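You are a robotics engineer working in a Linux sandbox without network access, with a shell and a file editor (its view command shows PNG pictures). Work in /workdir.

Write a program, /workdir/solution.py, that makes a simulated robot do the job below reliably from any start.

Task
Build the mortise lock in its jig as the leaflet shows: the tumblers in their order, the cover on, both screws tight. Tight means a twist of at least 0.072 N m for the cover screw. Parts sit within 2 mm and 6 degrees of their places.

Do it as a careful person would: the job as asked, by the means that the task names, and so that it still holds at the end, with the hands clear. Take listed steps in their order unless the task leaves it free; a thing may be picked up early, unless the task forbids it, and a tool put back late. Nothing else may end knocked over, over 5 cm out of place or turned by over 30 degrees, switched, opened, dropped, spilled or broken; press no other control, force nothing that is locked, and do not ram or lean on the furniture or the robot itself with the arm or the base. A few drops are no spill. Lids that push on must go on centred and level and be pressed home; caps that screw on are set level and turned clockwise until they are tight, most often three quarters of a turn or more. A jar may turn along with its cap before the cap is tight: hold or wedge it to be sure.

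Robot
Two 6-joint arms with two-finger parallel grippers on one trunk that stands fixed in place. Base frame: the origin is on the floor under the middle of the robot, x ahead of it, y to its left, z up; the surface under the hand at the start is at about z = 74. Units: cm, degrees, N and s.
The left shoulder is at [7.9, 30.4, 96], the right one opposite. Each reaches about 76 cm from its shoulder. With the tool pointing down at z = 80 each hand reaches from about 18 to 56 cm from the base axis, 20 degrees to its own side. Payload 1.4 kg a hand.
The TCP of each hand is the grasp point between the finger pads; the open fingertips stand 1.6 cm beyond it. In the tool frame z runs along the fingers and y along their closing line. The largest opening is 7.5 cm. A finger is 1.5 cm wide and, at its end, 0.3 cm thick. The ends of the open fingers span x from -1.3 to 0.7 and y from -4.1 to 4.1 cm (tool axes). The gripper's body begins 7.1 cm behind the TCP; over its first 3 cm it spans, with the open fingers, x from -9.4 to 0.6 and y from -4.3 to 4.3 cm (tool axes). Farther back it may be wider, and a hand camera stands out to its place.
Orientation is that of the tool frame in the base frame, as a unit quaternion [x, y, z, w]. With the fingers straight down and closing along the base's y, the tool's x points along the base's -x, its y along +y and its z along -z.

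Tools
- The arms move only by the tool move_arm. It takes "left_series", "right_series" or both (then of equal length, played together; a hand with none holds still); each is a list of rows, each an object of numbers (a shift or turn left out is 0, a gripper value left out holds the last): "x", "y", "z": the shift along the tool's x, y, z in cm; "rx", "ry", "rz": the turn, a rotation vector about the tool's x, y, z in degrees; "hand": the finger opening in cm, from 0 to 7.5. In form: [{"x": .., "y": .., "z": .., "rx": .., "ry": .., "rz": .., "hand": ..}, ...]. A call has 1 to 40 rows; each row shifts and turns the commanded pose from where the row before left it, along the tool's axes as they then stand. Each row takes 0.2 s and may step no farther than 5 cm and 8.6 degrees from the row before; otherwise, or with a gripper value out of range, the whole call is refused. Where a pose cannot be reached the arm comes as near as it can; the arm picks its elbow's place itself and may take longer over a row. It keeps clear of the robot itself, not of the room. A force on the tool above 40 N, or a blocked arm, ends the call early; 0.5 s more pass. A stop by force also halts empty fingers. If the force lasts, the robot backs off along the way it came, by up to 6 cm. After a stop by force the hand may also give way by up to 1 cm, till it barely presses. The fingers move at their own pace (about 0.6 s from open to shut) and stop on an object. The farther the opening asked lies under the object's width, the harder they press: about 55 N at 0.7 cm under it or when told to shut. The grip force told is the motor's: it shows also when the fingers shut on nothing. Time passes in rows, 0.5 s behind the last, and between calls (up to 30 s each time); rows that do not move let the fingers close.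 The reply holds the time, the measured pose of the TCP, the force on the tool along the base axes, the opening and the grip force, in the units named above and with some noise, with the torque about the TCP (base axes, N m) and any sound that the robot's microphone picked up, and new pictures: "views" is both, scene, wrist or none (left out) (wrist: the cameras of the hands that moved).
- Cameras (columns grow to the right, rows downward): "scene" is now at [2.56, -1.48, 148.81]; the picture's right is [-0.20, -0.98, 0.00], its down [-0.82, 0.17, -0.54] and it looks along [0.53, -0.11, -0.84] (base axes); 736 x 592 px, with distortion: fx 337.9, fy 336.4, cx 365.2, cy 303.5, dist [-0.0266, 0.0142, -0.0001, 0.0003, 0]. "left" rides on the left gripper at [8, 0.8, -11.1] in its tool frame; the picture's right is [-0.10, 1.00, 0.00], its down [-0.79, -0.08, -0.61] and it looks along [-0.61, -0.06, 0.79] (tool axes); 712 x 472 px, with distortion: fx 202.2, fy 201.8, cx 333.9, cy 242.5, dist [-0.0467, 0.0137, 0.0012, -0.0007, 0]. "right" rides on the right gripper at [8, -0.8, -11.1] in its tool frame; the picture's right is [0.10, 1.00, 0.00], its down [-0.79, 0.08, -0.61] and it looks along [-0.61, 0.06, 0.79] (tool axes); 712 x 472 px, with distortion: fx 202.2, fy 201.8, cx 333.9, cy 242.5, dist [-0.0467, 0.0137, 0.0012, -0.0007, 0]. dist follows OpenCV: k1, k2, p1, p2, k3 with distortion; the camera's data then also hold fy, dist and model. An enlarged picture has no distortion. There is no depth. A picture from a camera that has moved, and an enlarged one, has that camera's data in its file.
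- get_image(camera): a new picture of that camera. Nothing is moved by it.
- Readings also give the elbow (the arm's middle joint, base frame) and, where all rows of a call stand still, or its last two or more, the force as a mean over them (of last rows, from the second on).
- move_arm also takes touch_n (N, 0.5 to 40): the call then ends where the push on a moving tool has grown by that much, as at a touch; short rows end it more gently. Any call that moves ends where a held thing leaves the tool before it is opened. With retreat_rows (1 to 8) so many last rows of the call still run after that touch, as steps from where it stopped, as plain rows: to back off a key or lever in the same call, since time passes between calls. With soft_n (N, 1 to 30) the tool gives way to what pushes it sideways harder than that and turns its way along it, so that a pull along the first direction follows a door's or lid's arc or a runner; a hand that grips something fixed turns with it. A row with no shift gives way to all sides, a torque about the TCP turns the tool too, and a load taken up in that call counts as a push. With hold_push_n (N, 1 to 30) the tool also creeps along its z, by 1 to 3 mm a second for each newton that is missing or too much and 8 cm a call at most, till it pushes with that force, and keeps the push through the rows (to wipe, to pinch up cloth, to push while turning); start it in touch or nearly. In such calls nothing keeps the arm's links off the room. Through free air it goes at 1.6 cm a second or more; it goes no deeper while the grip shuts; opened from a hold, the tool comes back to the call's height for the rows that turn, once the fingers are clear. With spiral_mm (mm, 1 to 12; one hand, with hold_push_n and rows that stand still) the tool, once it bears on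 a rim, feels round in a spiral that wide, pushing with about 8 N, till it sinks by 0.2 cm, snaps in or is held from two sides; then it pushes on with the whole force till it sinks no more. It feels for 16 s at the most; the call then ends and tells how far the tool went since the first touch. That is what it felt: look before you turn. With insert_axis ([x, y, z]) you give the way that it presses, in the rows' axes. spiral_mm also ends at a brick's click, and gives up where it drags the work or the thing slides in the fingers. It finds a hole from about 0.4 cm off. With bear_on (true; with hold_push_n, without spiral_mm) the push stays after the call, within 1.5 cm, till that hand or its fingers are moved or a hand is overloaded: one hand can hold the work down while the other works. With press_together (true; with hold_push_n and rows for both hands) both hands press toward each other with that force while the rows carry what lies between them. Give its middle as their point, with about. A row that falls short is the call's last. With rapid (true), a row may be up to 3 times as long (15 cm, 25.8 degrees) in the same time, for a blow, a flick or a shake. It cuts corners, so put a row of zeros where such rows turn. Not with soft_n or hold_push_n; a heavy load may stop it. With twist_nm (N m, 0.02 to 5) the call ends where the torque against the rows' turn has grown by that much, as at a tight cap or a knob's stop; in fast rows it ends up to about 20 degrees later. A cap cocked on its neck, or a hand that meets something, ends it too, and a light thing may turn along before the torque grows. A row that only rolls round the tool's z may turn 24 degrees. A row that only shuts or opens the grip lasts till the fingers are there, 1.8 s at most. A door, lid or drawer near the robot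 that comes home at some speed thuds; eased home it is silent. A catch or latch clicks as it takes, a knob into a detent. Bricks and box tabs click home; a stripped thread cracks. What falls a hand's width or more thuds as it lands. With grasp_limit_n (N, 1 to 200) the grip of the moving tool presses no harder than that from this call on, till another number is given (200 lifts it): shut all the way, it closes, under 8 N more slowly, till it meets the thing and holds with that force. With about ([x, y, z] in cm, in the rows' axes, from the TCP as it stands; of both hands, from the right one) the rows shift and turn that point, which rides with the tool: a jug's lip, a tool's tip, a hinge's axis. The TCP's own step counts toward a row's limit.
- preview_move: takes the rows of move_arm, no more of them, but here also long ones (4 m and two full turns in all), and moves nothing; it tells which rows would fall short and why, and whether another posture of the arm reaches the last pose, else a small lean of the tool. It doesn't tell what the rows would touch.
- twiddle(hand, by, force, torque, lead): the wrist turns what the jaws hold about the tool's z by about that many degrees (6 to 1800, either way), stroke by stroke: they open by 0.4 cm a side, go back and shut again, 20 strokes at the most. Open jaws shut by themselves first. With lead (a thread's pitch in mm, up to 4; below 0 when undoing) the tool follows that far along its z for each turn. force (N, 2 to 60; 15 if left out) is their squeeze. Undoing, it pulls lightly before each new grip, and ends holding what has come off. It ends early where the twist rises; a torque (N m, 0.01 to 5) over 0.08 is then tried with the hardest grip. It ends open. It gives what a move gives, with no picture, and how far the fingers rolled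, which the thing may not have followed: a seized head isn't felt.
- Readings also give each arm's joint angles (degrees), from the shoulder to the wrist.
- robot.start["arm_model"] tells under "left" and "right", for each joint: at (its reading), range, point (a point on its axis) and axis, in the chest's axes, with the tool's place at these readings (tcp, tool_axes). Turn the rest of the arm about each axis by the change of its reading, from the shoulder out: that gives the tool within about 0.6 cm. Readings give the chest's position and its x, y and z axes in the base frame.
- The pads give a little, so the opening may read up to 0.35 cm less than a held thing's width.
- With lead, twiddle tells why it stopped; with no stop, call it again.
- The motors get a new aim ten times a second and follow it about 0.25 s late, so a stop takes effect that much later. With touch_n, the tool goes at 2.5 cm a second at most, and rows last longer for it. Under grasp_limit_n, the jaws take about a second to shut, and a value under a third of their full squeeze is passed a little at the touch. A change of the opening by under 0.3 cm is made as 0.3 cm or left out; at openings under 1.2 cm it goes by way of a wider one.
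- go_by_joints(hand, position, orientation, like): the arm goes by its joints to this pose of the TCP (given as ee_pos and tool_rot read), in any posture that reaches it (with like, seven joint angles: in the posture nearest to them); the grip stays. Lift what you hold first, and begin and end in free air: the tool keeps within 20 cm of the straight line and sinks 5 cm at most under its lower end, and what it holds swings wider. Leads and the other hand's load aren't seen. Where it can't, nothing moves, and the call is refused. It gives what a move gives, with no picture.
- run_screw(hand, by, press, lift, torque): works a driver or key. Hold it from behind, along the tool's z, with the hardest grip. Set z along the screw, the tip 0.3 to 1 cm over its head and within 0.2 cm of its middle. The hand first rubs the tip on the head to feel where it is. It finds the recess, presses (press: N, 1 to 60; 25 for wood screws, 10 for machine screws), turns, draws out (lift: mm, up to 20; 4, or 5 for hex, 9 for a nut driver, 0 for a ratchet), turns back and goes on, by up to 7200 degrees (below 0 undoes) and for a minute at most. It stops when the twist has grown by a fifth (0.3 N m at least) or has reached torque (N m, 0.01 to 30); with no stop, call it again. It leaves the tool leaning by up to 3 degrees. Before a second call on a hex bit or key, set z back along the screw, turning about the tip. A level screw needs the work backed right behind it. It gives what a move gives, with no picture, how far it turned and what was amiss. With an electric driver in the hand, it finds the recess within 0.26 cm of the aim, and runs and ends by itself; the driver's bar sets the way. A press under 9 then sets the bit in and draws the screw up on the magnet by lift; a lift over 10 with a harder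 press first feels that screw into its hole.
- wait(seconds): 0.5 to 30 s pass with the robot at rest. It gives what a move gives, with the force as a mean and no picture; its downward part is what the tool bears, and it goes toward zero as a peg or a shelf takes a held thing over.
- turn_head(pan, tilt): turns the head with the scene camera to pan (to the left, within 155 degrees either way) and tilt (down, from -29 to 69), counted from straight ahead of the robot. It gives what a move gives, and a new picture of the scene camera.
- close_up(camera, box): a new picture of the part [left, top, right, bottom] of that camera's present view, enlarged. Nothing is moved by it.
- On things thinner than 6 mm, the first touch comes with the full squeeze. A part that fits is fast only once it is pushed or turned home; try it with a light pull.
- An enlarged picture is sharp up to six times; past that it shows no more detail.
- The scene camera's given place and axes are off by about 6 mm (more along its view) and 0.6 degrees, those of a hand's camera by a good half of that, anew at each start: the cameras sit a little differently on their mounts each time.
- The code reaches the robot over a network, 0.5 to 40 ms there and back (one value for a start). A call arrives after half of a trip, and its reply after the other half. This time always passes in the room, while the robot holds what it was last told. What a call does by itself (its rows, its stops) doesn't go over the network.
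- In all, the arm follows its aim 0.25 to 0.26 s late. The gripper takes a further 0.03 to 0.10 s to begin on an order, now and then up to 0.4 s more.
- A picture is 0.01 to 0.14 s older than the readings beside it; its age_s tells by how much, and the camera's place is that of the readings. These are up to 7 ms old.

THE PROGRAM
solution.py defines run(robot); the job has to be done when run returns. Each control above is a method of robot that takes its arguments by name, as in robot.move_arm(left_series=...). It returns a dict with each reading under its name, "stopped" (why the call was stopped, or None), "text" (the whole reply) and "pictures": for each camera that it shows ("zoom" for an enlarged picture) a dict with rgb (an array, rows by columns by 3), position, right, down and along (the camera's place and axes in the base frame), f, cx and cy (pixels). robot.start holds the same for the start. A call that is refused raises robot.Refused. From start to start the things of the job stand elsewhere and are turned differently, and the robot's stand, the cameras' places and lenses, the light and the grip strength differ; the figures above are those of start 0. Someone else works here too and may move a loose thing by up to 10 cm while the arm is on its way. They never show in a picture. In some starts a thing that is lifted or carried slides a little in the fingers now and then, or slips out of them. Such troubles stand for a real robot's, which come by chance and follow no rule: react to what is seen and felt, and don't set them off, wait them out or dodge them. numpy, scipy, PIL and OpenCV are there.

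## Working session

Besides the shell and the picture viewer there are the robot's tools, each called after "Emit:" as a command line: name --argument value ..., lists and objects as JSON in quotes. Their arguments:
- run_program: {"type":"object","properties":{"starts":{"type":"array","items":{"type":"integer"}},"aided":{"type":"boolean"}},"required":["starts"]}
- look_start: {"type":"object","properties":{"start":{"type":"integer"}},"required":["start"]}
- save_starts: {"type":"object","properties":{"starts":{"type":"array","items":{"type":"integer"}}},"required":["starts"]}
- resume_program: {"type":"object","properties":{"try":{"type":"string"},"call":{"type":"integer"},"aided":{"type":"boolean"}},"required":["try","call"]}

Start 0 reads:
clock: 0.0
left_ee_pos: [31.03, 36.99, 96.22]
left_tool_rot: [-0.003, 1.0, 0.007, -0.006]
left_ft_force: [-1.3, 0.7, 0.7]
left_ft_torque: [0.0, 0.02, 0.01]
left_gripper_width: 7.49
left_gripper_force: 0.1
left_joint angles: [-12.9, 7.3, 0.0, 101.0, 72.2, 90.9, -12.7]
left_elbow: [11.2, 31.22, 122.22]
right_ee_pos: [30.36, -30.85, 101.74]
right_tool_rot: [-0.007, 1.0, 0.005, 0.002]
right_ft_force: [0.5, 0.3, 0.7]
right_ft_torque: [0.04, 0.02, 0.01]
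right_gripper_width: 7.49
right_gripper_force: 0.0
right_joint angles: [-2.0, 3.7, 0.0, 92.2, 83.9, 89.3, -2.7]
right_elbow: [9.69, -30.1, 122.3]
chest position: [-0.0, -0.0, 96.0]
chest axes: [[1.0, 0.0, 0.0], [0.0, 1.0, 0.0], [0.0, 0.0, 1.0]]
head pan, tilt: [-11.7, 57.1]
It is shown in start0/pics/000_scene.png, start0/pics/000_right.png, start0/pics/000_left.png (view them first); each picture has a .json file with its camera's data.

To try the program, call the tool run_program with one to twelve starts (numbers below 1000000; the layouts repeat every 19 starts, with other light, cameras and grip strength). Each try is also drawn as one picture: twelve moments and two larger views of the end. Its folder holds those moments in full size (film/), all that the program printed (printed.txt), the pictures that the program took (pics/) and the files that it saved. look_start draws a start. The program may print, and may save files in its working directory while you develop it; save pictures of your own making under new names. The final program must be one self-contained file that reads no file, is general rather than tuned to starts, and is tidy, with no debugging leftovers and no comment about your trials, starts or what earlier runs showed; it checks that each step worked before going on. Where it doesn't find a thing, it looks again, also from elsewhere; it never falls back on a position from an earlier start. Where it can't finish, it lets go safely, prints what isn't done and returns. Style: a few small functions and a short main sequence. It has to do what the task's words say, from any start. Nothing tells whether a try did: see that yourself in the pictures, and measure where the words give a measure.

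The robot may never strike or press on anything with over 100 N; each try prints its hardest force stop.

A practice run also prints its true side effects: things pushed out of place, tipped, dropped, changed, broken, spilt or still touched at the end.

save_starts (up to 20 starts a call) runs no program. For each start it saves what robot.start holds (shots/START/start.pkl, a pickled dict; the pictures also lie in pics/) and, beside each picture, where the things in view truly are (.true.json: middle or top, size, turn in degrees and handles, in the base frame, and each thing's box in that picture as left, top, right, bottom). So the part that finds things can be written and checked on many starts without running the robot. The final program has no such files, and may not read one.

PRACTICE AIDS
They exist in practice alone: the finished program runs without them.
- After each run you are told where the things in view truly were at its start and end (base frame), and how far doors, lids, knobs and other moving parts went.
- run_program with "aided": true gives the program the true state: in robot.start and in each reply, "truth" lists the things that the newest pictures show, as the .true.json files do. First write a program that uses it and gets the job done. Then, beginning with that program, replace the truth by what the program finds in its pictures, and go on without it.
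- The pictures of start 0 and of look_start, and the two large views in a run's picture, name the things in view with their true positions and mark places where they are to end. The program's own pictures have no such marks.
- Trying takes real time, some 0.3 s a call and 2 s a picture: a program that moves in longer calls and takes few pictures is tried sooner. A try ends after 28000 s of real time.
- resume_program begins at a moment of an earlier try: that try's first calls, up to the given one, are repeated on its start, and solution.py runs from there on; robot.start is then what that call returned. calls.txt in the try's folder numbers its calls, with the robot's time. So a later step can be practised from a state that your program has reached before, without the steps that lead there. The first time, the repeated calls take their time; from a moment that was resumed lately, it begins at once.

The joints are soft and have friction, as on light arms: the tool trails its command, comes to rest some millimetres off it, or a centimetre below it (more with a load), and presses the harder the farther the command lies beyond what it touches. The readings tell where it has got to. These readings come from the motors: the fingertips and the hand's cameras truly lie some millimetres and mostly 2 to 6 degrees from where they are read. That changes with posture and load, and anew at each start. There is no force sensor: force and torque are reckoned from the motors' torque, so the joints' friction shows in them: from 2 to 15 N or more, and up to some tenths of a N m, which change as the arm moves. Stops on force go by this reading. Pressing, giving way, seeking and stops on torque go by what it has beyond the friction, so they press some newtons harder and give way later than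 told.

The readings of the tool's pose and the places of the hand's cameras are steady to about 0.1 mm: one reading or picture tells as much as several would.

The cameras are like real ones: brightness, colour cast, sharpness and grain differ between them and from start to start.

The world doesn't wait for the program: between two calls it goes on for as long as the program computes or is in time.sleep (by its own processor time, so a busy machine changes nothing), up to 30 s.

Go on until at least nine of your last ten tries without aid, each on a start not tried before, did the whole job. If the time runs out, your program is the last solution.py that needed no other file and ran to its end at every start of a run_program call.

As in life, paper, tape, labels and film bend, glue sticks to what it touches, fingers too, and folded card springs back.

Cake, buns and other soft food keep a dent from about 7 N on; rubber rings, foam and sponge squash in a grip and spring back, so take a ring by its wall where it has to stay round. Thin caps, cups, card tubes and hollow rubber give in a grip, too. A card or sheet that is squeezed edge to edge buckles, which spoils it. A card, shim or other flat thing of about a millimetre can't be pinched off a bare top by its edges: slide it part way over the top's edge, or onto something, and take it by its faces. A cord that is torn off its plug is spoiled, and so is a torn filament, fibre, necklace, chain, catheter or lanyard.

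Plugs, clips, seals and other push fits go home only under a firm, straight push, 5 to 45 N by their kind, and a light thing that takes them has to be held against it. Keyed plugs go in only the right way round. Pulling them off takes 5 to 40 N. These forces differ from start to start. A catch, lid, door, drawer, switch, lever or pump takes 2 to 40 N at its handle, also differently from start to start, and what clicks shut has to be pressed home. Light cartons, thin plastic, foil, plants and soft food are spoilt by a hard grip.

```bash
cd /workdir; ls -laR . | head -50; for f in start0/pics/*.json; do echo $f; cat $f; echo; done; nproc; free -g; python3 -c "import numpy, scipy, cv2, PIL; print(numpy.__version__, scipy.__version__, cv2.__version__, PIL.__version__)"
```

```text
.:
total 16
drwxr-xr-x  4 agent agent 4096 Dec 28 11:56 .
drwxr-xr-x 22 root  root  4096 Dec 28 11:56 ..
drwxr-xr-x  2 agent agent 4096 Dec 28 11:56 pics
drwxr-xr-x  3 agent agent 4096 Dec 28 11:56 start0

./pics:
total 8
drwxr-xr-x 2 agent agent 4096 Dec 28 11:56 .
drwxr-xr-x 4 agent agent 4096 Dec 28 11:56 ..

./start0:
total 12
drwxr-xr-x 3 agent agent 4096 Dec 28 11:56 .
drwxr-xr-x 4 agent agent 4096 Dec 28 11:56 ..
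drwxr-xr-x 2 agent agent 4096 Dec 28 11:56 pics

./start0/pics:
total 1820
drwxr-xr-x 2 agent agent   4096 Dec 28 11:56 .
drwxr-xr-x 3 agent agent   4096 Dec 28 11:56 ..
-rw-r--r-- 1 agent agent    276 Jan  1  1970 000_left.json
-rw-r--r-- 1 agent agent 614012 Jan  1  1970 000_left.png
-rw-r--r-- 1 agent agent    275 Jan  1  1970 000_right.json
-rw-r--r-- 1 agent agent 505017 Jan  1  1970 000_right.png
-rw-r--r-- 1 agent agent    275 Jan  1  1970 000_scene.json
-rw-r--r-- 1 agent agent 718784 Jan  1  1970 000_scene.png
start0/pics/000_left.json
{"position": [23.08, 37.59, 107.38], "right": [0.0927, 0.9956, 0.0117], "down": [0.7957, -0.0811, 0.6003], "along": [0.5986, -0.0464, -0.7997], "f": 202.2, "cx": 333.9, "cy": 242.5, "fy": 201.8, "dist": [-0.0467, 0.0137, 0.0012, -0.0007, 0], "model": "radial", "age_s": 0.021}
start0/pics/000_right.json
{"position": [22.31, -31.94, 112.79], "right": [-0.1111, 0.9938, 0.0106], "down": [0.7844, 0.0812, 0.615], "along": [0.6102, 0.0767, -0.7885], "f": 202.2, "cx": 333.9, "cy": 242.5, "fy": 201.8, "dist": [-0.0467, 0.0137, 0.0012, -0.0007, 0], "model": "radial", "age_s": 0.023}
start0/pics/000_scene.json
{"position": [2.56, -1.48, 148.81], "right": [-0.2036, -0.9791, 0.0], "down": [-0.8221, 0.1709, -0.5432], "along": [0.5318, -0.1106, -0.8396], "f": 337.9, "cx": 365.2, "cy": 303.5, "fy": 336.4, "dist": [-0.0266, 0.0142, -0.0001, 0.0003, 0], "model": "radial", "age_s": 0.017}
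2
               total        used        free      shared  buff/cache   available
Mem:               3           0           3           0           0           3
Swap:              0           0           0
2.3.5 1.16.1 4.12.0 12.3.0
```

View /workdir/start0/pics/000_scene.png

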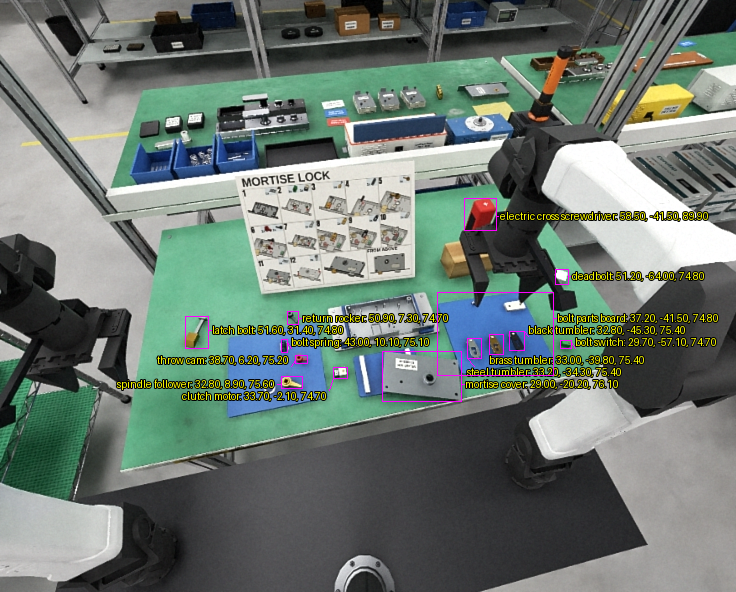

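View /workdir/start0/pics/000_right.png

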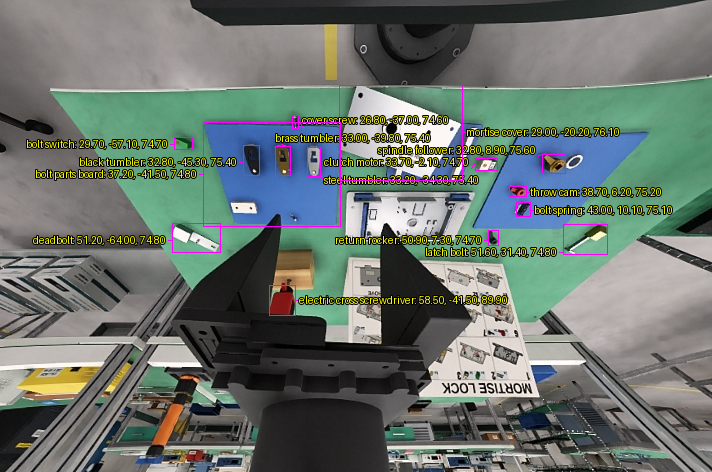

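View /workdir/start0/pics/000_left.png

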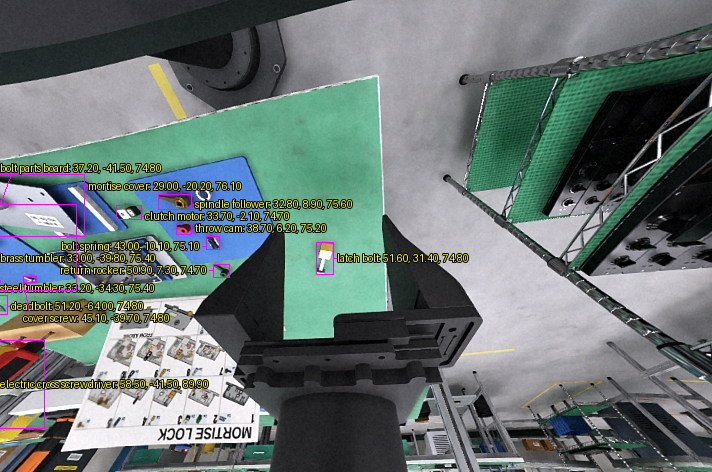

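Emit:
save_starts --starts '[0,1,2,3,4,5,6,7,8,9,10,11,12,13,14,15,16,17,18]'

```text
shots/0: start.pkl, pics/000_scene.true.json, pics/000_right.true.json, pics/000_left.true.json
shots/1: start.pkl, pics/000_scene.true.json, pics/000_right.true.json, pics/000_left.true.json
shots/2: start.pkl, pics/000_scene.true.json, pics/000_right.true.json, pics/000_left.true.json
shots/3: start.pkl, pics/000_scene.true.json, pics/000_right.true.json, pics/000_left.true.json
shots/4: start.pkl, pics/000_scene.true.json, pics/000_right.true.json, pics/000_left.true.json
shots/5: start.pkl, pics/000_scene.true.json, pics/000_right.true.json, pics/000_left.true.json
shots/6: start.pkl, pics/000_scene.true.json, pics/000_right.true.json, pics/000_left.true.json
shots/7: start.pkl, pics/000_scene.true.json, pics/000_right.true.json, pics/000_left.true.json
shots/8: start.pkl, pics/000_scene.true.json, pics/000_right.true.json, pics/000_left.true.json
shots/9: start.pkl, pics/000_scene.true.json, pics/000_right.true.json, pics/000_left.true.json
shots/10: start.pkl, pics/000_scene.true.json, pics/000_right.true.json, pics/000_left.true.json
shots/11: start.pkl, pics/000_scene.true.json, pics/000_right.true.json, pics/000_left.true.json
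shots/12: start.pkl, pics/000_scene.true.json, pics/000_right.true.json, pics/000_left.true.json
shots/13: start.pkl, pics/000_scene.true.json, pics/000_right.true.json, pics/000_left.true.json
shots/14: start.pkl, pics/000_scene.true.json, pics/000_right.true.json, pics/000_left.true.json
shots/15: start.pkl, pics/000_scene.true.json, pics/000_right.true.json, pics/000_left.true.json
shots/16: start.pkl, pics/000_scene.true.json, pics/000_right.true.json, pics/000_left.true.json
shots/17: start.pkl, pics/000_scene.true.json, pics/000_right.true.json, pics/000_left.true.json
shots/18: start.pkl, pics/000_scene.true.json, pics/000_right.true.json, pics/000_left.true.json
```

Emit:
look_start --start 1

```text
clock: 0.0
left_ee_pos: [27.01, 4.52, 96.44]
left_tool_rot: [0.002, 1.0, 0.0, 0.005]
left_ft_force: [-0.8, 0.1, -0.2]
left_ft_torque: [-0.02, -0.01, -0.02]
left_gripper_width: 7.52
left_gripper_force: 0.0
left_joint angles: [45.3, 19.0, 0.0, 85.7, 74.8, 90.4, 45.0]
left_elbow: [13.48, 22.51, 121.0]
right_ee_pos: [31.84, -27.18, 96.33]
right_tool_rot: [-0.001, 1.0, 0.003, -0.008]
right_ft_force: [-0.2, -0.7, 0.5]
right_ft_torque: [0.0, 0.06, 0.0]
right_gripper_width: 7.52
right_gripper_force: 0.0
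right_joint angles: [5.1, 7.9, 0.0, 100.1, 72.9, 89.5, 5.0]
right_elbow: [11.59, -29.51, 122.19]
chest position: [0.0, -0.01, 96.0]
chest axes: [[1.0, 0.0, 0.0], [0.0, 1.0, 0.0], [0.0, 0.0, 1.0]]
head pan, tilt: [0.7, 66.4]
pictures: runs/002_start1/pics/000_scene.png, runs/002_start1/pics/000_right.png, runs/002_start1/pics/000_left.png
```

```bash
cd /workdir; ls -R shots/0 runs; cat shots/0/pics/000_scene.true.json; echo; cat shots/0/pics/000_right.true.json; python3 -c "
import pickle
d=pickle.load(open('shots/0/start.pkl','rb'))
for k,v in d.items():
    if k=='pictures':
        for c,p in v.items(): print(c,{kk:(vv.shape if kk=='rgb' else vv) for kk,vv in p.items()})
    else: print(k,v)
"
```

```text
runs:
002_start1

runs/002_start1:
pics

runs/002_start1/pics:
000_left.json
000_left.png
000_right.json
000_right.png
000_scene.json
000_scene.png

shots/0:
pics
start.pkl

shots/0/pics:
000_left.json
000_left.png
000_left.true.json
000_right.json
000_right.png
000_right.true.json
000_scene.json
000_scene.png
000_scene.true.json
{"time_s": 0.0, "things": [{"name": "latch bolt", "centre": [51.6, 31.4, 74.8], "size": [2.4, 8.1, 1.5], "yaw": -113.0, "tilt": 0, "foot_top_z": [74.0, 75.5], "box": [185, 316, 208, 348]}, {"name": "bolt spring", "centre": [43.0, 10.1, 75.1], "size": [1.2, 2.8, 1.2], "yaw": -90.0, "tilt": 9, "foot_top_z": [74.4, 75.8], "box": [281, 339, 287, 352]}, {"name": "spindle follower", "centre": [32.8, 8.9, 75.6], "size": [4.7, 2.3, 2.2], "yaw": 60.0, "tilt": 0, "foot_top_z": [74.5, 76.6], "box": [281, 376, 302, 388]}, {"name": "return rocker", "centre": [50.9, 7.3, 74.7], "size": [3.7, 1.5, 1.5], "yaw": 31.0, "tilt": 0, "foot_top_z": [74.0, 75.5], "box": [287, 311, 298, 324]}, {"name": "throw cam", "centre": [38.7, 6.2, 75.2], "size": [2.6, 1.6, 1.5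], "yaw": -104.0, "tilt": 0, "foot_top_z": [74.5, 76.0], "box": [295, 355, 307, 363]}, {"name": "clutch motor", "centre": [33.7, -2.1, 74.7], "size": [1.8, 2.8, 1.4], "yaw": 178.0, "tilt": 0, "foot_top_z": [74.0, 75.4], "box": [333, 367, 347, 378]}, {"name": "deadbolt", "centre": [51.2, -64.0, 74.8], "size": [3.4, 9.8, 1.5], "yaw": -40.0, "tilt": 0, "foot_top_z": [74.0, 75.5], "box": [555, 269, 568, 284]}, {"name": "brass tumbler", "centre": [33.0, -39.8, 75.4], "size": [2.2, 5.2, 0.3], "yaw": -92.0, "tilt": 0, "foot_top_z": [75.3, 75.6], "box": [489, 334, 503, 354]}, {"name": "black tumbler", "centre": [32.8, -45.3, 75.4], "size": [2.2, 5.2, 0.3], "yaw": -92.0, "tilt": 0, "foot_top_z": [75.3, 75.6], "box": [509, 331, 524, 350]}, {"name": "steel tumbler", "centre": [33.2, -34.3, 75.4], "size": [2.2, 5.2, 0.3], "yaw": -92.0, "tilt": 0, "foot_top_z": [75.3, 75.6], "box": [467, 338, 481, 358]}, {"name": "bolt switch", "centre": [29.7, -57.1, 74.7], "size": [1.0, 2.0, 1.4], "yaw": -27.0, "tilt": 0, "foot_top_z": [74.0, 75.4], "box": [560, 340, 571, 348]}, {"name": "mortise cover", "centre": [29.0, -20.2, 76.1], "size": [17.6, 9.8, 1.4], "yaw": 73.0, "tilt": 5, "foot_top_z": [74.5, 77.7], "box": [382, 351, 461, 401]}, {"name": "cover screw", "centre": [26.8, -37.0, 74.6], "size": [0.9, 0.9, 1.8], "yaw": -178.0, "tilt": 101, "foot_top_z": [74.0, 75.2]}, {"name": "cover screw", "centre": [45.1, -39.7, 74.8], "size": [0.9, 0.9, 1.8], "yaw": -82.0, "tilt": 80, "foot_top_z": [74.1, 75.6]}, {"name": "bolt parts board", "centre": [37.2, -41.5, 74.8], "size": [23.0, 20.0, 1.7], "yaw": -92.0, "tilt": 0, "foot_top_z": [74.0, 75.7], "box": [437, 292, 553, 375]}, {"name": "electric cross screwdriver", "centre": [58.5, -41.5, 89.9], "size": [4.2, 4.2, 13.4], "yaw": -88.0, "tilt": 0, "foot_top_z":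 [83.2, 96.6], "box": [464, 198, 496, 230]}]}
{"time_s": 0.0, "things": [{"name": "latch bolt", "centre": [51.6, 31.4, 74.8], "size": [2.4, 8.1, 1.5], "yaw": -113.0, "tilt": 0, "foot_top_z": [74.0, 75.5], "box": [563, 224, 607, 254]}, {"name": "bolt spring", "centre": [43.0, 10.1, 75.1], "size": [1.2, 2.8, 1.2], "yaw": -90.0, "tilt": 9, "foot_top_z": [74.4, 75.8], "box": [516, 202, 530, 216]}, {"name": "spindle follower", "centre": [32.8, 8.9, 75.6], "size": [4.7, 2.3, 2.2], "yaw": 60.0, "tilt": 0, "foot_top_z": [74.5, 76.6], "box": [542, 154, 565, 173]}, {"name": "return rocker", "centre": [50.9, 7.3, 74.7], "size": [3.7, 1.5, 1.5], "yaw": 31.0, "tilt": 0, "foot_top_z": [74.0, 75.5], "box": [488, 230, 498, 245]}, {"name": "throw cam", "centre": [38.7, 6.2, 75.2], "size": [2.6, 1.6, 1.5], "yaw": -104.0, "tilt": 0, "foot_top_z": [74.5, 76.0], "box": [509, 186, 526, 196]}, {"name": "clutch motor", "centre": [33.7, -2.1, 74.7], "size": [1.8, 2.8, 1.4], "yaw": 178.0, "tilt": 0, "foot_top_z": [74.0, 75.4], "box": [475, 158, 497, 170]}, {"name": "deadbolt", "centre": [51.2, -64.0, 74.8], "size": [3.4, 9.8, 1.5], "yaw": -40.0, "tilt": 0, "foot_top_z": [74.0, 75.5], "box": [172, 223, 220, 252]}, {"name": "brass tumbler", "centre": [33.0, -39.8, 75.4], "size": [2.2, 5.2, 0.3], "yaw": -92.0, "tilt": 0, "foot_top_z": [75.3, 75.6], "box": [275, 146, 290, 175]}, {"name": "black tumbler", "centre": [32.8, -45.3, 75.4], "size": [2.2, 5.2, 0.3], "yaw": -92.0, "tilt": 0, "foot_top_z": [75.3, 75.6], "box": [243, 145, 259, 175]}, {"name": "steel tumbler", "centre": [33.2, -34.3, 75.4], "size": [2.2, 5.2, 0.3], "yaw": -92.0, "tilt": 0, "foot_top_z": [75.3, 75.6], "box": [307, 147, 320, 176]}, {"name": "bolt switch", "centre": [29.7, -57.1, 74.7], "size": [1.0, 2.0, 1.4], "yaw": -27.0, "tilt":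 0, "foot_top_z": [74.0, 75.4], "box": [174, 137, 192, 149]}, {"name": "mortise cover", "centre": [29.0, -20.2, 76.1], "size": [17.6, 9.8, 1.4], "yaw": 73.0, "tilt": 5, "foot_top_z": [74.5, 77.7], "box": [339, 85, 462, 180]}, {"name": "cover screw", "centre": [26.8, -37.0, 74.6], "size": [0.9, 0.9, 1.8], "yaw": -178.0, "tilt": 101, "foot_top_z": [74.0, 75.2], "box": [292, 115, 298, 128]}, {"name": "cover screw", "centre": [45.1, -39.7, 74.8], "size": [0.9, 0.9, 1.8], "yaw": -82.0, "tilt": 80, "foot_top_z": [74.1, 75.6]}, {"name": "bolt parts board", "centre": [37.2, -41.5, 74.8], "size": [23.0, 20.0, 1.7], "yaw": -92.0, "tilt": 0, "foot_top_z": [74.0, 75.7], "box": [203, 122, 340, 226]}, {"name": "electric cross screwdriver", "centre": [58.5, -41.5, 89.9], "size": [4.2, 4.2, 13.4], "yaw": -88.0, "tilt": 0, "foot_top_z": [83.2, 96.6], "box": [269, 285, 295, 315]}]}stopped None
text clock: 0.0
left_ee_pos: [31.03, 36.99, 96.22]
left_tool_rot: [-0.003, 1.0, 0.007, -0.006]
left_ft_force: [-1.3, 0.7, 0.7]
left_ft_torque: [0.0, 0.02, 0.01]
left_gripper_width: 7.49
left_gripper_force: 0.1
left_joint angles: [-12.9, 7.3, 0.0, 101.0, 72.2, 90.9, -12.7]
left_elbow: [11.2, 31.22, 122.22]
right_ee_pos: [30.36, -30.85, 101.74]
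right_tool_rot: [-0.007, 1.0, 0.005, 0.002]
right_ft_force: [0.5, 0.3, 0.7]
right_ft_torque: [0.04, 0.02, 0.01]
right_gripper_width: 7.49
right_gripper_force: 0.0
right_joint angles: [-2.0, 3.7, 0.0, 92.2, 83.9, 89.3, -2.7]
right_elbow: [9.69, -30.1, 122.3]
chest position: [-0.0, -0.0, 96.0]
chest axes: [[1.0, 0.0, 0.0], [0.0, 1.0, 0.0], [0.0, 0.0, 1.0]]
head pan, tilt: [-11.7, 57.1]
clock 0.0
left_ee_pos [31.03, 36.99, 96.22]
left_tool_rot [-0.003, 1.0, 0.007, -0.006]
left_ft_force [-1.3, 0.7, 0.7]
left_ft_torque [0.0, 0.02, 0.01]
left_gripper_width 7.49
left_gripper_force 0.1
left_joint angles [-12.9, 7.3, 0.0, 101.0, 72.2, 90.9, -12.7]
left_elbow [11.2, 31.22, 122.22]
right_ee_pos [30.36, -30.85, 101.74]
right_tool_rot [-0.007, 1.0, 0.005, 0.002]
right_ft_force [0.5, 0.3, 0.7]
right_ft_torque [0.04, 0.02, 0.01]
right_gripper_width 7.49
right_gripper_force 0.0
right_joint angles [-2.0, 3.7, 0.0, 92.2, 83.9, 89.3, -2.7]
right_elbow [9.69, -30.1, 122.3]
chest position [-0.0, -0.0, 96.0]
chest axes [[1.0, 0.0, 0.0], [0.0, 1.0, 0.0], [0.0, 0.0, 1.0]]
head pan, tilt [-11.7, 57.1]
scene {'position': array([  2.56,  -1.48, 148.81]), 'right': array([-0.2036, -0.9791,  0.    ]), 'down': array([-0.8221,  0.1709, -0.5432]), 'along': array([ 0.5318, -0.1106, -0.8396]), 'f': 337.9, 'cx': 365.2, 'cy': 303.5, 'fy': 336.4, 'dist': array([-0.0266,  0.0142, -0.0001,  0.0003,  0.    ]), 'model': 'radial', 'age_s': 0.017, 'rgb': (592, 736, 3)}
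right {'position': array([ 22.31, -31.94, 112.79]), 'right': array([-0.1111,  0.9938,  0.0106]), 'down': array([0.7844, 0.0812, 0.615 ]), 'along': array([ 0.6102,  0.0767, -0.7885]), 'f': 202.2, 'cx': 333.9, 'cy': 242.5, 'fy': 201.8, 'dist': array([-0.0467,  0.0137,  0.0012, -0.0007,  0.    ]), 'model': 'radial', 'age_s': 0.023, 'rgb': (472, 712, 3)}
left {'position': array([ 23.08,  37.59, 107.38]), 'right': array([0.0927, 0.9956, 0.0117]), 'down': array([ 0.7957, -0.0811,  0.6003]), 'along': array([ 0.5986, -0.0464, -0.7997]), 'f': 202.2, 'cx': 333.9, 'cy': 242.5, 'fy': 201.8, 'dist': array([-0.0467,  0.0137,  0.0012, -0.0007,  0.    ]), 'model': 'radial', 'age_s': 0.021, 'rgb': (472, 712, 3)}
arm_model {'left': {'at': [-12.94, 7.3, 0.0, 101.05, 72.22, 90.91, -12.65], 'range': [[-148.0, 173.0], [-88.0, 118.0], [0.0, 0.0], [2.0, 175.0], [-88.0, 88.0], [2.0, 178.0], [-118.0, 118.0]], 'point': [[6.0, 30.0, -4.09], [7.95, 30.45, 0.0], [7.95, 30.45, 0.0], [11.22, 31.2, 26.19], [35.72, 36.83, 24.17], [39.5, 37.7, 16.73], [35.6, 36.86, 13.24]], 'axis': [[0.0, 0.0, -1.0], [-0.224, 0.9746, 0.0], [0.0, 0.0, 0.0], [-0.224, 0.9746, 0.0], [-0.224, 0.9746, 0.0], [0.9745, 0.224, -0.0098], [0.0131, -0.0133, 0.9998]], 'slides': [False, False, False, False, False, False, False], 'tcp': [31.03, 37.01, 0.2], 'tool_axes': [[-0.9999, -0.0051, 0.0131], [-0.0049, 0.9999, 0.0134], [-0.0131, 0.0133, -0.9998]]}, 'right': {'at': [-1.97, 3.68, 0.0, 92.23, 83.94, 89.35, -2.75], 'range': [[-148.0, 173.0], [-88.0, 118.0], [0.0, 0.0], [2.0, 175.0], [-88.0, 88.0], [2.0, 178.0], [-118.0, 118.0]], 'point': [[6.0, -30.0, -4.09], [8.0, -30.07, 0.0], [8.0, -30.07, 0.0], [9.69, -30.12, 26.35], [34.67, -30.98, 29.79], [38.63, -31.12, 22.4], [34.7, -30.95, 18.86]], 'axis': [[0.0, 0.0, 1.0], [0.0343, 0.9994, 0.0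], [0.0, 0.0, 0.0], [0.0343, 0.9994, 0.0], [0.0343, 0.9994, 0.0], [-0.9994, 0.0343, -0.0027], [0.0031, 0.0113, -0.9999]], 'slides': [False, False, False, False, False, False, False], 'tcp': [30.34, -30.86, 5.75], 'tool_axes': [[-0.9999, -0.0136, -0.0032], [-0.0136, 0.9998, 0.0112], [0.0031, 0.0113, -0.9999]]}}
```

View /workdir/runs/002_start1/pics/000_scene.png

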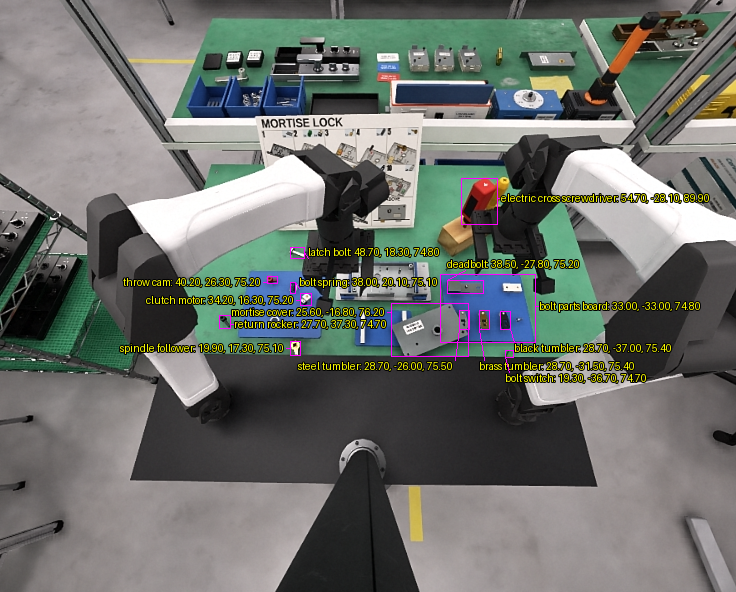

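```bash
cd /workdir; cat > solution.py <<'EOF'
import numpy as np
from PIL import Image
def run(robot):
    print(robot.start['text'])
    print([a for a in dir(robot) if not a.startswith('_')])
    if 'truth' in robot.start: print(robot.start['truth'])
    for name,box in [('leaf',[230,150,430,300]),('l1',[235,180,335,260]),('l2',[325,170,425,250]),('l3',[245,220,345,300]),('l4',[325,210,425,290]),('jig',[320,280,450,350]),('left',[220,300,360,420]),('right',[430,280,580,390]),('cover',[350,335,470,410]),('drv',[420,180,540,290])]:
        r=robot.close_up(camera='scene',box=box)
        p=r['pictures']['zoom']
        print(name,{k:(v.shape if k=='rgb' else v) for k,v in p.items()}, r['clock'])
        Image.fromarray(p['rgb']).save('z_%s.png'%name)
    print(r['text'])
EOF
python3 - <<'EOF'
import json,glob
for s in range(19):
    th={}
    for c in ['scene','right','left']:
        for t in json.load(open(f'shots/{s}/pics/000_{c}.true.json'))['things']:
            th[(t['name'],tuple(t['centre']))]=t
    print('--',s)
    for k,t in sorted(th.items()):
        print('  ',t['name'],t['centre'],t['size'],t['yaw'],t['tilt'],t['foot_top_z'],{k:v for k,v in t.items() if k not in ('name','centre','size','yaw','tilt','foot_top_z','box')} or '')
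    if s>=3: break
EOF
```

```text
-- 0
   black tumbler [32.8, -45.3, 75.4] [2.2, 5.2, 0.3] -92.0 0 [75.3, 75.6] 
   bolt parts board [37.2, -41.5, 74.8] [23.0, 20.0, 1.7] -92.0 0 [74.0, 75.7] 
   bolt spring [43.0, 10.1, 75.1] [1.2, 2.8, 1.2] -90.0 9 [74.4, 75.8] 
   bolt switch [29.7, -57.1, 74.7] [1.0, 2.0, 1.4] -27.0 0 [74.0, 75.4] 
   brass tumbler [33.0, -39.8, 75.4] [2.2, 5.2, 0.3] -92.0 0 [75.3, 75.6] 
   clutch motor [33.7, -2.1, 74.7] [1.8, 2.8, 1.4] 178.0 0 [74.0, 75.4] 
   cover screw [26.8, -37.0, 74.6] [0.9, 0.9, 1.8] -178.0 101 [74.0, 75.2] 
   cover screw [45.1, -39.7, 74.8] [0.9, 0.9, 1.8] -82.0 80 [74.1, 75.6] 
   deadbolt [51.2, -64.0, 74.8] [3.4, 9.8, 1.5] -40.0 0 [74.0, 75.5] 
   electric cross screwdriver [58.5, -41.5, 89.9] [4.2, 4.2, 13.4] -88.0 0 [83.2, 96.6] 
   latch bolt [51.6, 31.4, 74.8] [2.4, 8.1, 1.5] -113.0 0 [74.0, 75.5] 
   mortise cover [29.0, -20.2, 76.1] [17.6, 9.8, 1.4] 73.0 5 [74.5, 77.7] 
   return rocker [50.9, 7.3, 74.7] [3.7, 1.5, 1.5] 31.0 0 [74.0, 75.5] 
   spindle follower [32.8, 8.9, 75.6] [4.7, 2.3, 2.2] 60.0 0 [74.5, 76.6] 
   steel tumbler [33.2, -34.3, 75.4] [2.2, 5.2, 0.3] -92.0 0 [75.3, 75.6] 
   throw cam [38.7, 6.2, 75.2] [2.6, 1.6, 1.5] -104.0 0 [74.5, 76.0] 
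-- 1
   black tumbler [28.7, -37.0, 75.4] [2.2, 5.2, 0.3] -90.0 0 [75.3, 75.6] 
   bolt parts board [33.0, -33.0, 74.8] [23.0, 20.0, 1.7] -90.0 0 [74.0, 75.7] 
   bolt spring [38.0, 20.1, 75.1] [1.2, 2.8, 1.2] -90.0 9 [74.4, 75.8] 
   bolt switch [19.3, -36.7, 74.7] [1.0, 2.0, 1.4] -123.0 0 [74.0, 75.4] 
   brass tumbler [28.7, -31.5, 75.4] [2.2, 5.2, 0.3] -90.0 0 [75.3, 75.6] 
   clutch motor [34.2, 16.3, 75.2] [1.8, 2.8, 1.4] -132.0 0 [74.5, 75.9] 
   cover screw [29.0, -41.4, 74.9] [0.9, 0.9, 1.8] -76.0 79 [74.2, 75.5] 
   cover screw [44.9, -23.7, 74.3] [0.9, 0.9, 1.8] -163.0 80 [73.6, 75.1] 
   deadbolt [38.5, -27.8, 75.2] [3.4, 9.8, 1.5] 180.0 0 [74.5, 76.0] 
   electric cross screwdriver [54.7, -28.1, 89.9] [4.2, 4.2, 13.4] -56.0 0 [83.2, 96.6] 
   latch bolt [48.7, 18.3, 74.8] [2.4, 8.1, 1.5] -23.0 0 [74.0, 75.5] 
   mortise cover [25.6, -16.8, 76.2] [17.6, 9.8, 1.4] 112.0 0 [75.5, 77.0] 
   return rocker [27.7, 37.3, 74.7] [3.7, 1.5, 1.5] 41.0 0 [74.0, 75.5] 
   spindle follower [19.9, 17.3, 75.1] [4.7, 2.3, 2.2] 12.0 0 [74.0, 76.1] 
   steel tumbler [28.7, -26.0, 75.5] [2.2, 5.2, 0.3] -90.0 0 [75.3, 75.6] 
   throw cam [40.2, 26.3, 75.2] [2.6, 1.6, 1.5] -89.0 0 [74.5, 76.0] 
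-- 2
   black tumbler [46.2, -39.0, 75.4] [2.2, 5.2, 0.3] -86.0 0 [75.3, 75.6] 
   bolt spring [55.0, 22.2, 75.1] [1.2, 2.8, 1.2] -83.0 10 [74.4, 75.8] 
   bolt switch [36.5, -42.3, 74.7] [1.0, 2.0, 1.4] 22.0 0 [74.0, 75.4] 
   brass tumbler [45.8, -33.5, 75.4] [2.2, 5.2, 0.3] -86.0 0 [75.3, 75.6] 
   clutch motor [35.6, 19.4, 74.7] [1.8, 2.8, 1.4] 64.0 0 [74.0, 75.4] 
   cover plate rest [39.1, -8.6, 74.7] [15.0, 10.0, 1.5] -88.0 0 [74.0, 75.5] 
   cover screw [58.1, -37.3, 74.9] [0.9, 0.9, 1.8] 115.0 79 [74.2, 75.5] 
   deadbolt [56.3, -27.8, 75.2] [3.4, 9.8, 1.5] 42.0 0 [74.5, 76.0] 
   latch bolt [60.7, 17.6, 75.2] [2.4, 8.1, 1.5] 1.0 0 [74.5, 76.0] 
   latch parts board [50.3, 24.0, 74.5] [22.0, 20.0, 1.1] -83.0 0 [74.0, 75.1] 
   mortise case [55.3, -5.0, 76.0] [23.6, 10.1, 2.5] -90.0 0 [74.8, 77.3] 
   mortise cover [39.0, -9.9, 76.2] [17.6, 9.8, 1.4] 99.0 0 [75.5, 76.9] 
   return rocker [53.9, 30.4, 75.2] [3.7, 1.5, 1.5] -171.0 0 [74.5, 76.0] 
   spindle follower [44.4, 5.0, 75.1] [4.7, 2.3, 2.2] 41.0 0 [74.0, 76.1] 
   steel tumbler [45.4, -28.0, 75.4] [2.2, 5.2, 0.3] -86.0 0 [75.3, 75.6] 
   throw cam [34.2, 26.2, 74.7] [2.6, 1.6, 1.5] -21.0 0 [74.0, 75.5] 
-- 3
   black tumbler [35.7, -37.0, 75.4] [2.2, 5.2, 0.3] -90.0 0 [75.3, 75.6] 
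   bolt parts board [40.0, -33.0, 74.8] [23.0, 20.0, 1.7] -90.0 0 [74.0, 75.7] 
   bolt spring [45.3, 19.8, 75.1] [1.2, 2.8, 1.2] -89.0 9 [74.4, 75.8] 
   bolt switch [43.9, -51.3, 74.7] [1.0, 2.0, 1.4] -45.0 0 [74.0, 75.4] 
   brass tumbler [35.7, -31.5, 75.4] [2.2, 5.2, 0.3] -90.0 0 [75.3, 75.6] 
   clutch motor [47.9, 38.1, 74.7] [1.8, 2.8, 1.4] 1.0 0 [74.0, 75.4] 
   cover plate rest [36.4, -5.6, 74.7] [15.0, 10.0, 1.5] -105.0 0 [74.0, 75.5] 
   cover screw [29.7, -28.4, 74.6] [0.9, 0.9, 1.8] 134.0 102 [73.8, 75.4] 
   cover screw [36.6, -50.7, 74.3] [0.9, 0.9, 1.8] -23.0 80 [73.6, 75.1] 
   deadbolt [47.4, -24.5, 75.2] [3.4, 9.8, 1.5] 46.0 0 [74.5, 76.0] 
   latch bolt [35.6, 38.1, 74.8] [2.4, 8.1, 1.5] -95.0 0 [74.0, 75.5] 
   mortise cover [33.2, -12.6, 76.1] [17.6, 9.8, 1.4] 65.0 5 [74.5, 77.6] 
   return rocker [42.6, 9.4, 74.6] [3.7, 1.5, 1.5] -7.0 90 [73.5, 75.6] 
   spindle follower [42.4, 28.4, 75.6] [4.7, 2.3, 2.2] -12.0 0 [74.5, 76.6] 
   steel tumbler [35.7, -26.0, 75.4] [2.2, 5.2, 0.3] -90.0 0 [75.3, 75.6] 
   throw cam [37.5, 6.0, 74.7] [2.6, 1.6, 1.5] 109.0 0 [74.0, 75.5] 
```

Emit:
run_program --starts '[0]' --aided true

```text
start 0: the program crashed; ended at 0 s after 1 calls; force stops 0; side effects: none; picture: runs/003_start0/film.png
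truly, at the start (base frame, cm): latch bolt middle [51.6, 31.4, 74.8], turned -113.0 degrees; bolt spring middle [43.0, 10.1, 75.1], turned -90.0 degrees; spindle follower middle [32.8, 8.9, 75.6], turned 60.0 degrees; return rocker middle [50.9, 7.3, 74.7], turned 31.0 degrees; throw cam middle [38.7, 6.2, 75.2], turned -104.0 degrees; clutch motor middle [33.7, -2.1, 74.7], turned 178.0 degrees; deadbolt middle [51.2, -64.0, 74.8], turned -40.0 degrees; brass tumbler middle [33.0, -39.8, 75.4], turned -92.0 degrees; black tumbler middle [32.8, -45.3, 75.4], turned -92.0 degrees; steel tumbler middle [33.2, -34.3, 75.4], turned -92.0 degrees; bolt switch middle [29.7, -57.1, 74.7], turned -27.0 degrees; mortise cover middle [29.0, -20.2, 76.1], turned 73.0 degrees; cover screw middle [26.8, -37.0, 74.6], turned -178.0 degrees; cover screw middle [45.1, -39.7, 74.8], turned -82.0 degrees; bolt parts board middle [37.2, -41.5, 74.8], turned -92.0 degrees; electric cross screwdriver middle [58.5, -41.5, 89.9], turned -88.0 degrees
truly, at the end (base frame, cm): latch bolt middle [51.6, 31.4, 74.8], turned -113.0 degrees; bolt spring middle [43.0, 10.1, 75.1], turned -90.0 degrees; spindle follower middle [32.8, 8.9, 75.6], turned 60.0 degrees; return rocker middle [50.9, 7.3, 74.7], turned 31.0 degrees; throw cam middle [38.7, 6.2, 75.2], turned -104.0 degrees; clutch motor middle [33.7, -2.1, 74.7], turned 178.0 degrees; deadbolt middle [51.2, -64.0, 74.8], turned -40.0 degrees; brass tumbler middle [33.0, -39.8, 75.4], turned -92.0 degrees; black tumbler middle [32.8, -45.3, 75.4], turned -92.0 degrees; steel tumbler middle [33.2, -34.3, 75.4], turned -92.0 degrees; bolt switch middle [29.7, -57.1, 74.7], turned -27.0 degrees; mortise cover middle [29.0, -20.2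, 76.1], turned 73.0 degrees; cover screw middle [26.8, -37.0, 74.6], turned -178.0 degrees; cover screw middle [45.1, -39.7, 74.8], turned -82.0 degrees; bolt parts board middle [37.2, -41.5, 74.8], turned -92.0 degrees; electric cross screwdriver middle [58.5, -41.5, 89.9], turned -88.0 degrees
bolt spring', 'centre': [43.0, 10.1, 75.1], 'size': [1.2, 2.8, 1.2], 'yaw': -90.0, 'tilt': 9, 'foot_top_z': [74.4, 75.8]}, {'name': 'spindle follower', 'centre': [32.8, 8.9, 75.6], 'size': [4.7, 2.3, 2.2], 'yaw': 60.0, 'tilt': 0, 'foot_top_z': [74.5, 76.6]}, {'name': 'return rocker', 'centre': [50.9, 7.3, 74.7], 'size': [3.7, 1.5, 1.5], 'yaw': 31.0, 'tilt': 0, 'foot_top_z': [74.0, 75.5]}, {'name': 'throw cam', 'centre': [38.7, 6.2, 75.2], 'size': [2.6, 1.6, 1.5], 'yaw': -104.0, 'tilt': 0, 'foot_top_z': [74.5, 76.0]}, {'name': 'clutch motor', 'centre': [33.7, -2.1, 74.7], 'size': [1.8, 2.8, 1.4], 'yaw': 178.0, 'tilt': 0, 'foot_top_z': [74.0, 75.4]}, {'name': 'deadbolt', 'centre': [51.2, -64.0, 74.8], 'size': [3.4, 9.8, 1.5], 'yaw': -40.0, 'tilt': 0, 'foot_top_z': [74.0, 75.5]}, {'name': 'brass tumbler', 'centre': [33.0, -39.8, 75.4], 'size': [2.2, 5.2, 0.3], 'yaw': -92.0, 'tilt': 0, 'foot_top_z': [75.3, 75.6]}, {'name': 'black tumbler', 'centre': [32.8, -45.3, 75.4], 'size': [2.2, 5.2, 0.3], 'yaw': -92.0, 'tilt': 0, 'foot_top_z': [75.3, 75.6]}, {'name': 'steel tumbler', 'centre': [33.2, -34.3, 75.4], 'size': [2.2, 5.2, 0.3], 'yaw': -92.0, 'tilt': 0, 'foot_top_z': [75.3, 75.6]}, {'name': 'bolt switch', 'centre': [29.7, -57.1, 74.7], 'size': [1.0, 2.0, 1.4], 'yaw': -27.0, 'tilt': 0, 'foot_top_z': [74.0, 75.4]}, {'name': 'mortise cover', 'centre': [29.0, -20.2, 76.1], 'size': [17.6, 9.8, 1.4], 'yaw': 73.0, 'tilt': 5, 'foot_top_z': [74.5, 77.7]}, {'name': 'cover screw', 'centre': [26.8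, -37.0, 74.6], 'size': [0.9, 0.9, 1.8], 'yaw': -178.0, 'tilt': 101, 'foot_top_z': [74.0, 75.2]}, {'name': 'cover screw', 'centre': [45.1, -39.7, 74.8], 'size': [0.9, 0.9, 1.8], 'yaw': -82.0, 'tilt': 80, 'foot_top_z': [74.1, 75.6]}, {'name': 'bolt parts board', 'centre': [37.2, -41.5, 74.8], 'size': [23.0, 20.0, 1.7], 'yaw': -92.0, 'tilt': 0, 'foot_top_z': [74.0, 75.7]}, {'name': 'electric cross screwdriver', 'centre': [58.5, -41.5, 89.9], 'size': [4.2, 4.2, 13.4], 'yaw': -88.0, 'tilt': 0, 'foot_top_z': [83.2, 96.6]}]
Traceback (most recent call last):
  File "solution.py", line 10, in run
    print(name,{k:(v.shape if k=='rgb' else v) for k,v in p.items()}, r['clock'])
                                                                      ~^^^^^^^^^
KeyError: 'clock'
```

```bash
cd /workdir; sed -i "s/, r\['clock'\])/, list(r.keys()))/; /robot.start\['truth'\]/d" solution.py; ls -R runs/003_start0; head -c 2500 runs/003_start0/printed.txt | tail -c 1800
```

```text
runs/003_start0:
calls.txt
film
film.png
pics
printed.txt
solution.py

runs/003_start0/film:
00_0s.png
01_0s.png
02_0s.png
03_0s.png
04_0s.png
05_0s.png
06_0s.png
07_0s.png
08_0s.png
09_0s.png
10_0s.png
11_0s.png

runs/003_start0/pics:
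000_left.json
000_left.png
000_right.json
000_right.png
000_scene.json
000_scene.png
001_zoom.json
001_zoom.png
d pan, tilt: [-11.7, 57.1]
['Refused', 'start']
[{'name': 'latch bolt', 'centre': [51.6, 31.4, 74.8], 'size': [2.4, 8.1, 1.5], 'yaw': -113.0, 'tilt': 0, 'foot_top_z': [74.0, 75.5]}, {'name': 'bolt spring', 'centre': [43.0, 10.1, 75.1], 'size': [1.2, 2.8, 1.2], 'yaw': -90.0, 'tilt': 9, 'foot_top_z': [74.4, 75.8]}, {'name': 'spindle follower', 'centre': [32.8, 8.9, 75.6], 'size': [4.7, 2.3, 2.2], 'yaw': 60.0, 'tilt': 0, 'foot_top_z': [74.5, 76.6]}, {'name': 'return rocker', 'centre': [50.9, 7.3, 74.7], 'size': [3.7, 1.5, 1.5], 'yaw': 31.0, 'tilt': 0, 'foot_top_z': [74.0, 75.5]}, {'name': 'throw cam', 'centre': [38.7, 6.2, 75.2], 'size': [2.6, 1.6, 1.5], 'yaw': -104.0, 'tilt': 0, 'foot_top_z': [74.5, 76.0]}, {'name': 'clutch motor', 'centre': [33.7, -2.1, 74.7], 'size': [1.8, 2.8, 1.4], 'yaw': 178.0, 'tilt': 0, 'foot_top_z': [74.0, 75.4]}, {'name': 'deadbolt', 'centre': [51.2, -64.0, 74.8], 'size': [3.4, 9.8, 1.5], 'yaw': -40.0, 'tilt': 0, 'foot_top_z': [74.0, 75.5]}, {'name': 'brass tumbler', 'centre': [33.0, -39.8, 75.4], 'size': [2.2, 5.2, 0.3], 'yaw': -92.0, 'tilt': 0, 'foot_top_z': [75.3, 75.6]}, {'name': 'black tumbler', 'centre': [32.8, -45.3, 75.4], 'size': [2.2, 5.2, 0.3], 'yaw': -92.0, 'tilt': 0, 'foot_top_z': [75.3, 75.6]}, {'name': 'steel tumbler', 'centre': [33.2, -34.3, 75.4], 'size': [2.2, 5.2, 0.3], 'yaw': -92.0, 'tilt': 0, 'foot_top_z': [75.3, 75.6]}, {'name': 'bolt switch', 'centre': [29.7, -57.1, 74.7], 'size': [1.0, 2.0, 1.4], 'yaw': -27.0, 'tilt': 0, 'foot_top_z': [74.0, 75.4]}, {'name': 'mortise cover', 'centre': [29.0, -20.2, 76.1], 'size': [17.6, 9.8, 1.4], 'yaw': 73.0, 'tilt': 5, 'foot_top_z': [74.5, 77.7]}, {'name': 'cover screw', 'centre':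 [26.8, -37.0, 74.6], 'size': [0.9, 0.9, 1.8], 'yaw': -178.0, 'tilt': 101, 'foot_top_z': [74.0, 75.2]}, {'nam
```

Emit:
run_program --starts '[0]'

```text
start 0: the program ran to its end; ended at 3 s after 10 calls; force stops 0; side effects: none; picture: runs/004_start0/film.png
truly, at the start (base frame, cm): latch bolt middle [51.6, 31.4, 74.8], turned -113.0 degrees; bolt spring middle [43.0, 10.1, 75.1], turned -90.0 degrees; spindle follower middle [32.8, 8.9, 75.6], turned 60.0 degrees; return rocker middle [50.9, 7.3, 74.7], turned 31.0 degrees; throw cam middle [38.7, 6.2, 75.2], turned -104.0 degrees; clutch motor middle [33.7, -2.1, 74.7], turned 178.0 degrees; deadbolt middle [51.2, -64.0, 74.8], turned -40.0 degrees; brass tumbler middle [33.0, -39.8, 75.4], turned -92.0 degrees; black tumbler middle [32.8, -45.3, 75.4], turned -92.0 degrees; steel tumbler middle [33.2, -34.3, 75.4], turned -92.0 degrees; bolt switch middle [29.7, -57.1, 74.7], turned -27.0 degrees; mortise cover middle [29.0, -20.2, 76.1], turned 73.0 degrees; cover screw middle [26.8, -37.0, 74.6], turned -178.0 degrees; cover screw middle [45.1, -39.7, 74.8], turned -82.0 degrees; bolt parts board middle [37.2, -41.5, 74.8], turned -92.0 degrees; electric cross screwdriver middle [58.5, -41.5, 89.9], turned -88.0 degrees
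truly, at the end (base frame, cm): latch bolt middle [51.6, 31.4, 74.8], turned -113.0 degrees; bolt spring middle [43.0, 10.1, 75.1], turned -90.0 degrees; spindle follower middle [32.8, 8.9, 75.6], turned 60.0 degrees; return rocker middle [50.9, 7.3, 74.7], turned 31.0 degrees; throw cam middle [38.7, 6.2, 75.2], turned -104.0 degrees; clutch motor middle [33.7, -2.1, 74.7], turned 178.0 degrees; deadbolt middle [51.2, -64.0, 74.8], turned -40.0 degrees; brass tumbler middle [33.0, -39.8, 75.4], turned -92.0 degrees; black tumbler middle [32.8, -45.3, 75.4], turned -92.0 degrees; steel tumbler middle [33.2, -34.3, 75.4], turned -92.0 degrees; bolt switch middle [29.7, -57.1, 74.7], turned -27.0 degrees; mortise cover middle [29.0, -20.2, 76.1], turned 73.0 degrees; cover screw middle [26.8, -37.0, 74.6], turned -178.0 degrees; cover screw middle [45.1, -39.7, 74.8], turned -82.0 degrees; bolt parts board middle [37.2, -41.5, 74.8], turned -92.0 degrees; electric cross screwdriver middle [58.5, -41.5, 89.9], turned -88.0 degrees
 times; it has an f, cx and cy of its own', 'pictures']
l3 {'position': array([  2.56,  -1.48, 148.81]), 'right': array([-0.2036, -0.9791,  0.    ]), 'down': array([-0.8221,  0.1709, -0.5432]), 'along': array([ 0.5318, -0.1106, -0.8396]), 'f': 2465.8, 'cx': 882.3, 'cy': 614.5, 'age_s': 0.026, 'rgb': (589, 736, 3)} ['stopped', 'text', '7.30 times; it has an f, cx and cy of its own', 'pictures']
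l4 {'position': array([  2.56,  -1.48, 148.81]), 'right': array([-0.2036, -0.9791,  0.    ]), 'down': array([-0.8221,  0.1709, -0.5432]), 'along': array([ 0.5318, -0.1106, -0.8396]), 'f': 2468.3, 'cx': 296.2, 'cy': 687.7, 'age_s': 0.017, 'rgb': (589, 736, 3)} ['stopped', 'text', '7.30 times; it has an f, cx and cy of its own', 'pictures']
jig {'position': array([  2.56,  -1.48, 148.81]), 'right': array([-0.2036, -0.9791,  0.    ]), 'down': array([-0.8221,  0.1709, -0.5432]), 'along': array([ 0.5318, -0.1106, -0.8396]), 'f': 1909.9, 'cx': 255.6, 'cy': 228.9, 'age_s': 0.021, 'rgb': (589, 736, 3)} ['stopped', 'text', '5.65 times; it has an f, cx and cy of its own', 'pictures']
left {'position': array([  2.56,  -1.48, 148.81]), 'right': array([-0.2036, -0.9791,  0.    ]), 'down': array([-0.8221,  0.1709, -0.5432]), 'along': array([ 0.5318, -0.1106, -0.8396]), 'f': 1638.2, 'cx': 735.2, 'cy': 17.0, 'age_s': 0.022, 'rgb': (589, 736, 3)} ['stopped', 'text', '4.85 times; it has an f, cx and cy of its own', 'pictures']
right {'position': array([  2.56,  -1.48, 148.81]), 'right': array([-0.2036, -0.9791,  0.    ]), 'down': array([-0.8221,  0.1709, -0.5432]), 'along': array([ 0.5318, -0.1106, -0.8396]), 'f': 1637.7, 'cx': -314.4, 'cy': 139.4, 'age_s': 0.023, 'rgb': (589, 736, 3)} ['stopped', 'text', '4.85 times; it has an f, cx and cy of its own', 'pictures']
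cover {'position': array([  2.56,  -1.48, 148.81]), 'right': array([-0.2036, -0.9791,  0.    ]), 'down': array([-0.8221,  0.1709, -0.5432]), 'along': array([ 0.5318, -0.1106, -0.8396]), 'f': 2063.4, 'cx': 93.0, 'cy': -130.5, 'age_s': 0.024, 'rgb': (589, 736, 3)} ['stopped', 'text', '6.11 times; it has an f, cx and cy of its own', 'pictures']
drv {'position': array([  2.56,  -1.48, 148.81]), 'right': array([-0.2036, -0.9791,  0.    ]), 'down': array([-0.8221,  0.1709, -0.5432]), 'along': array([ 0.5318, -0.1106, -0.8396]), 'f': 1784.2, 'cx': -242.0, 'cy': 660.3, 'age_s': 0.045, 'rgb': (589, 736, 3)} ['stopped', 'text', '5.28 times; it has an f, cx and cy of its own', 'pictures']
5.28 times; it has an f, cx and cy of its own
```

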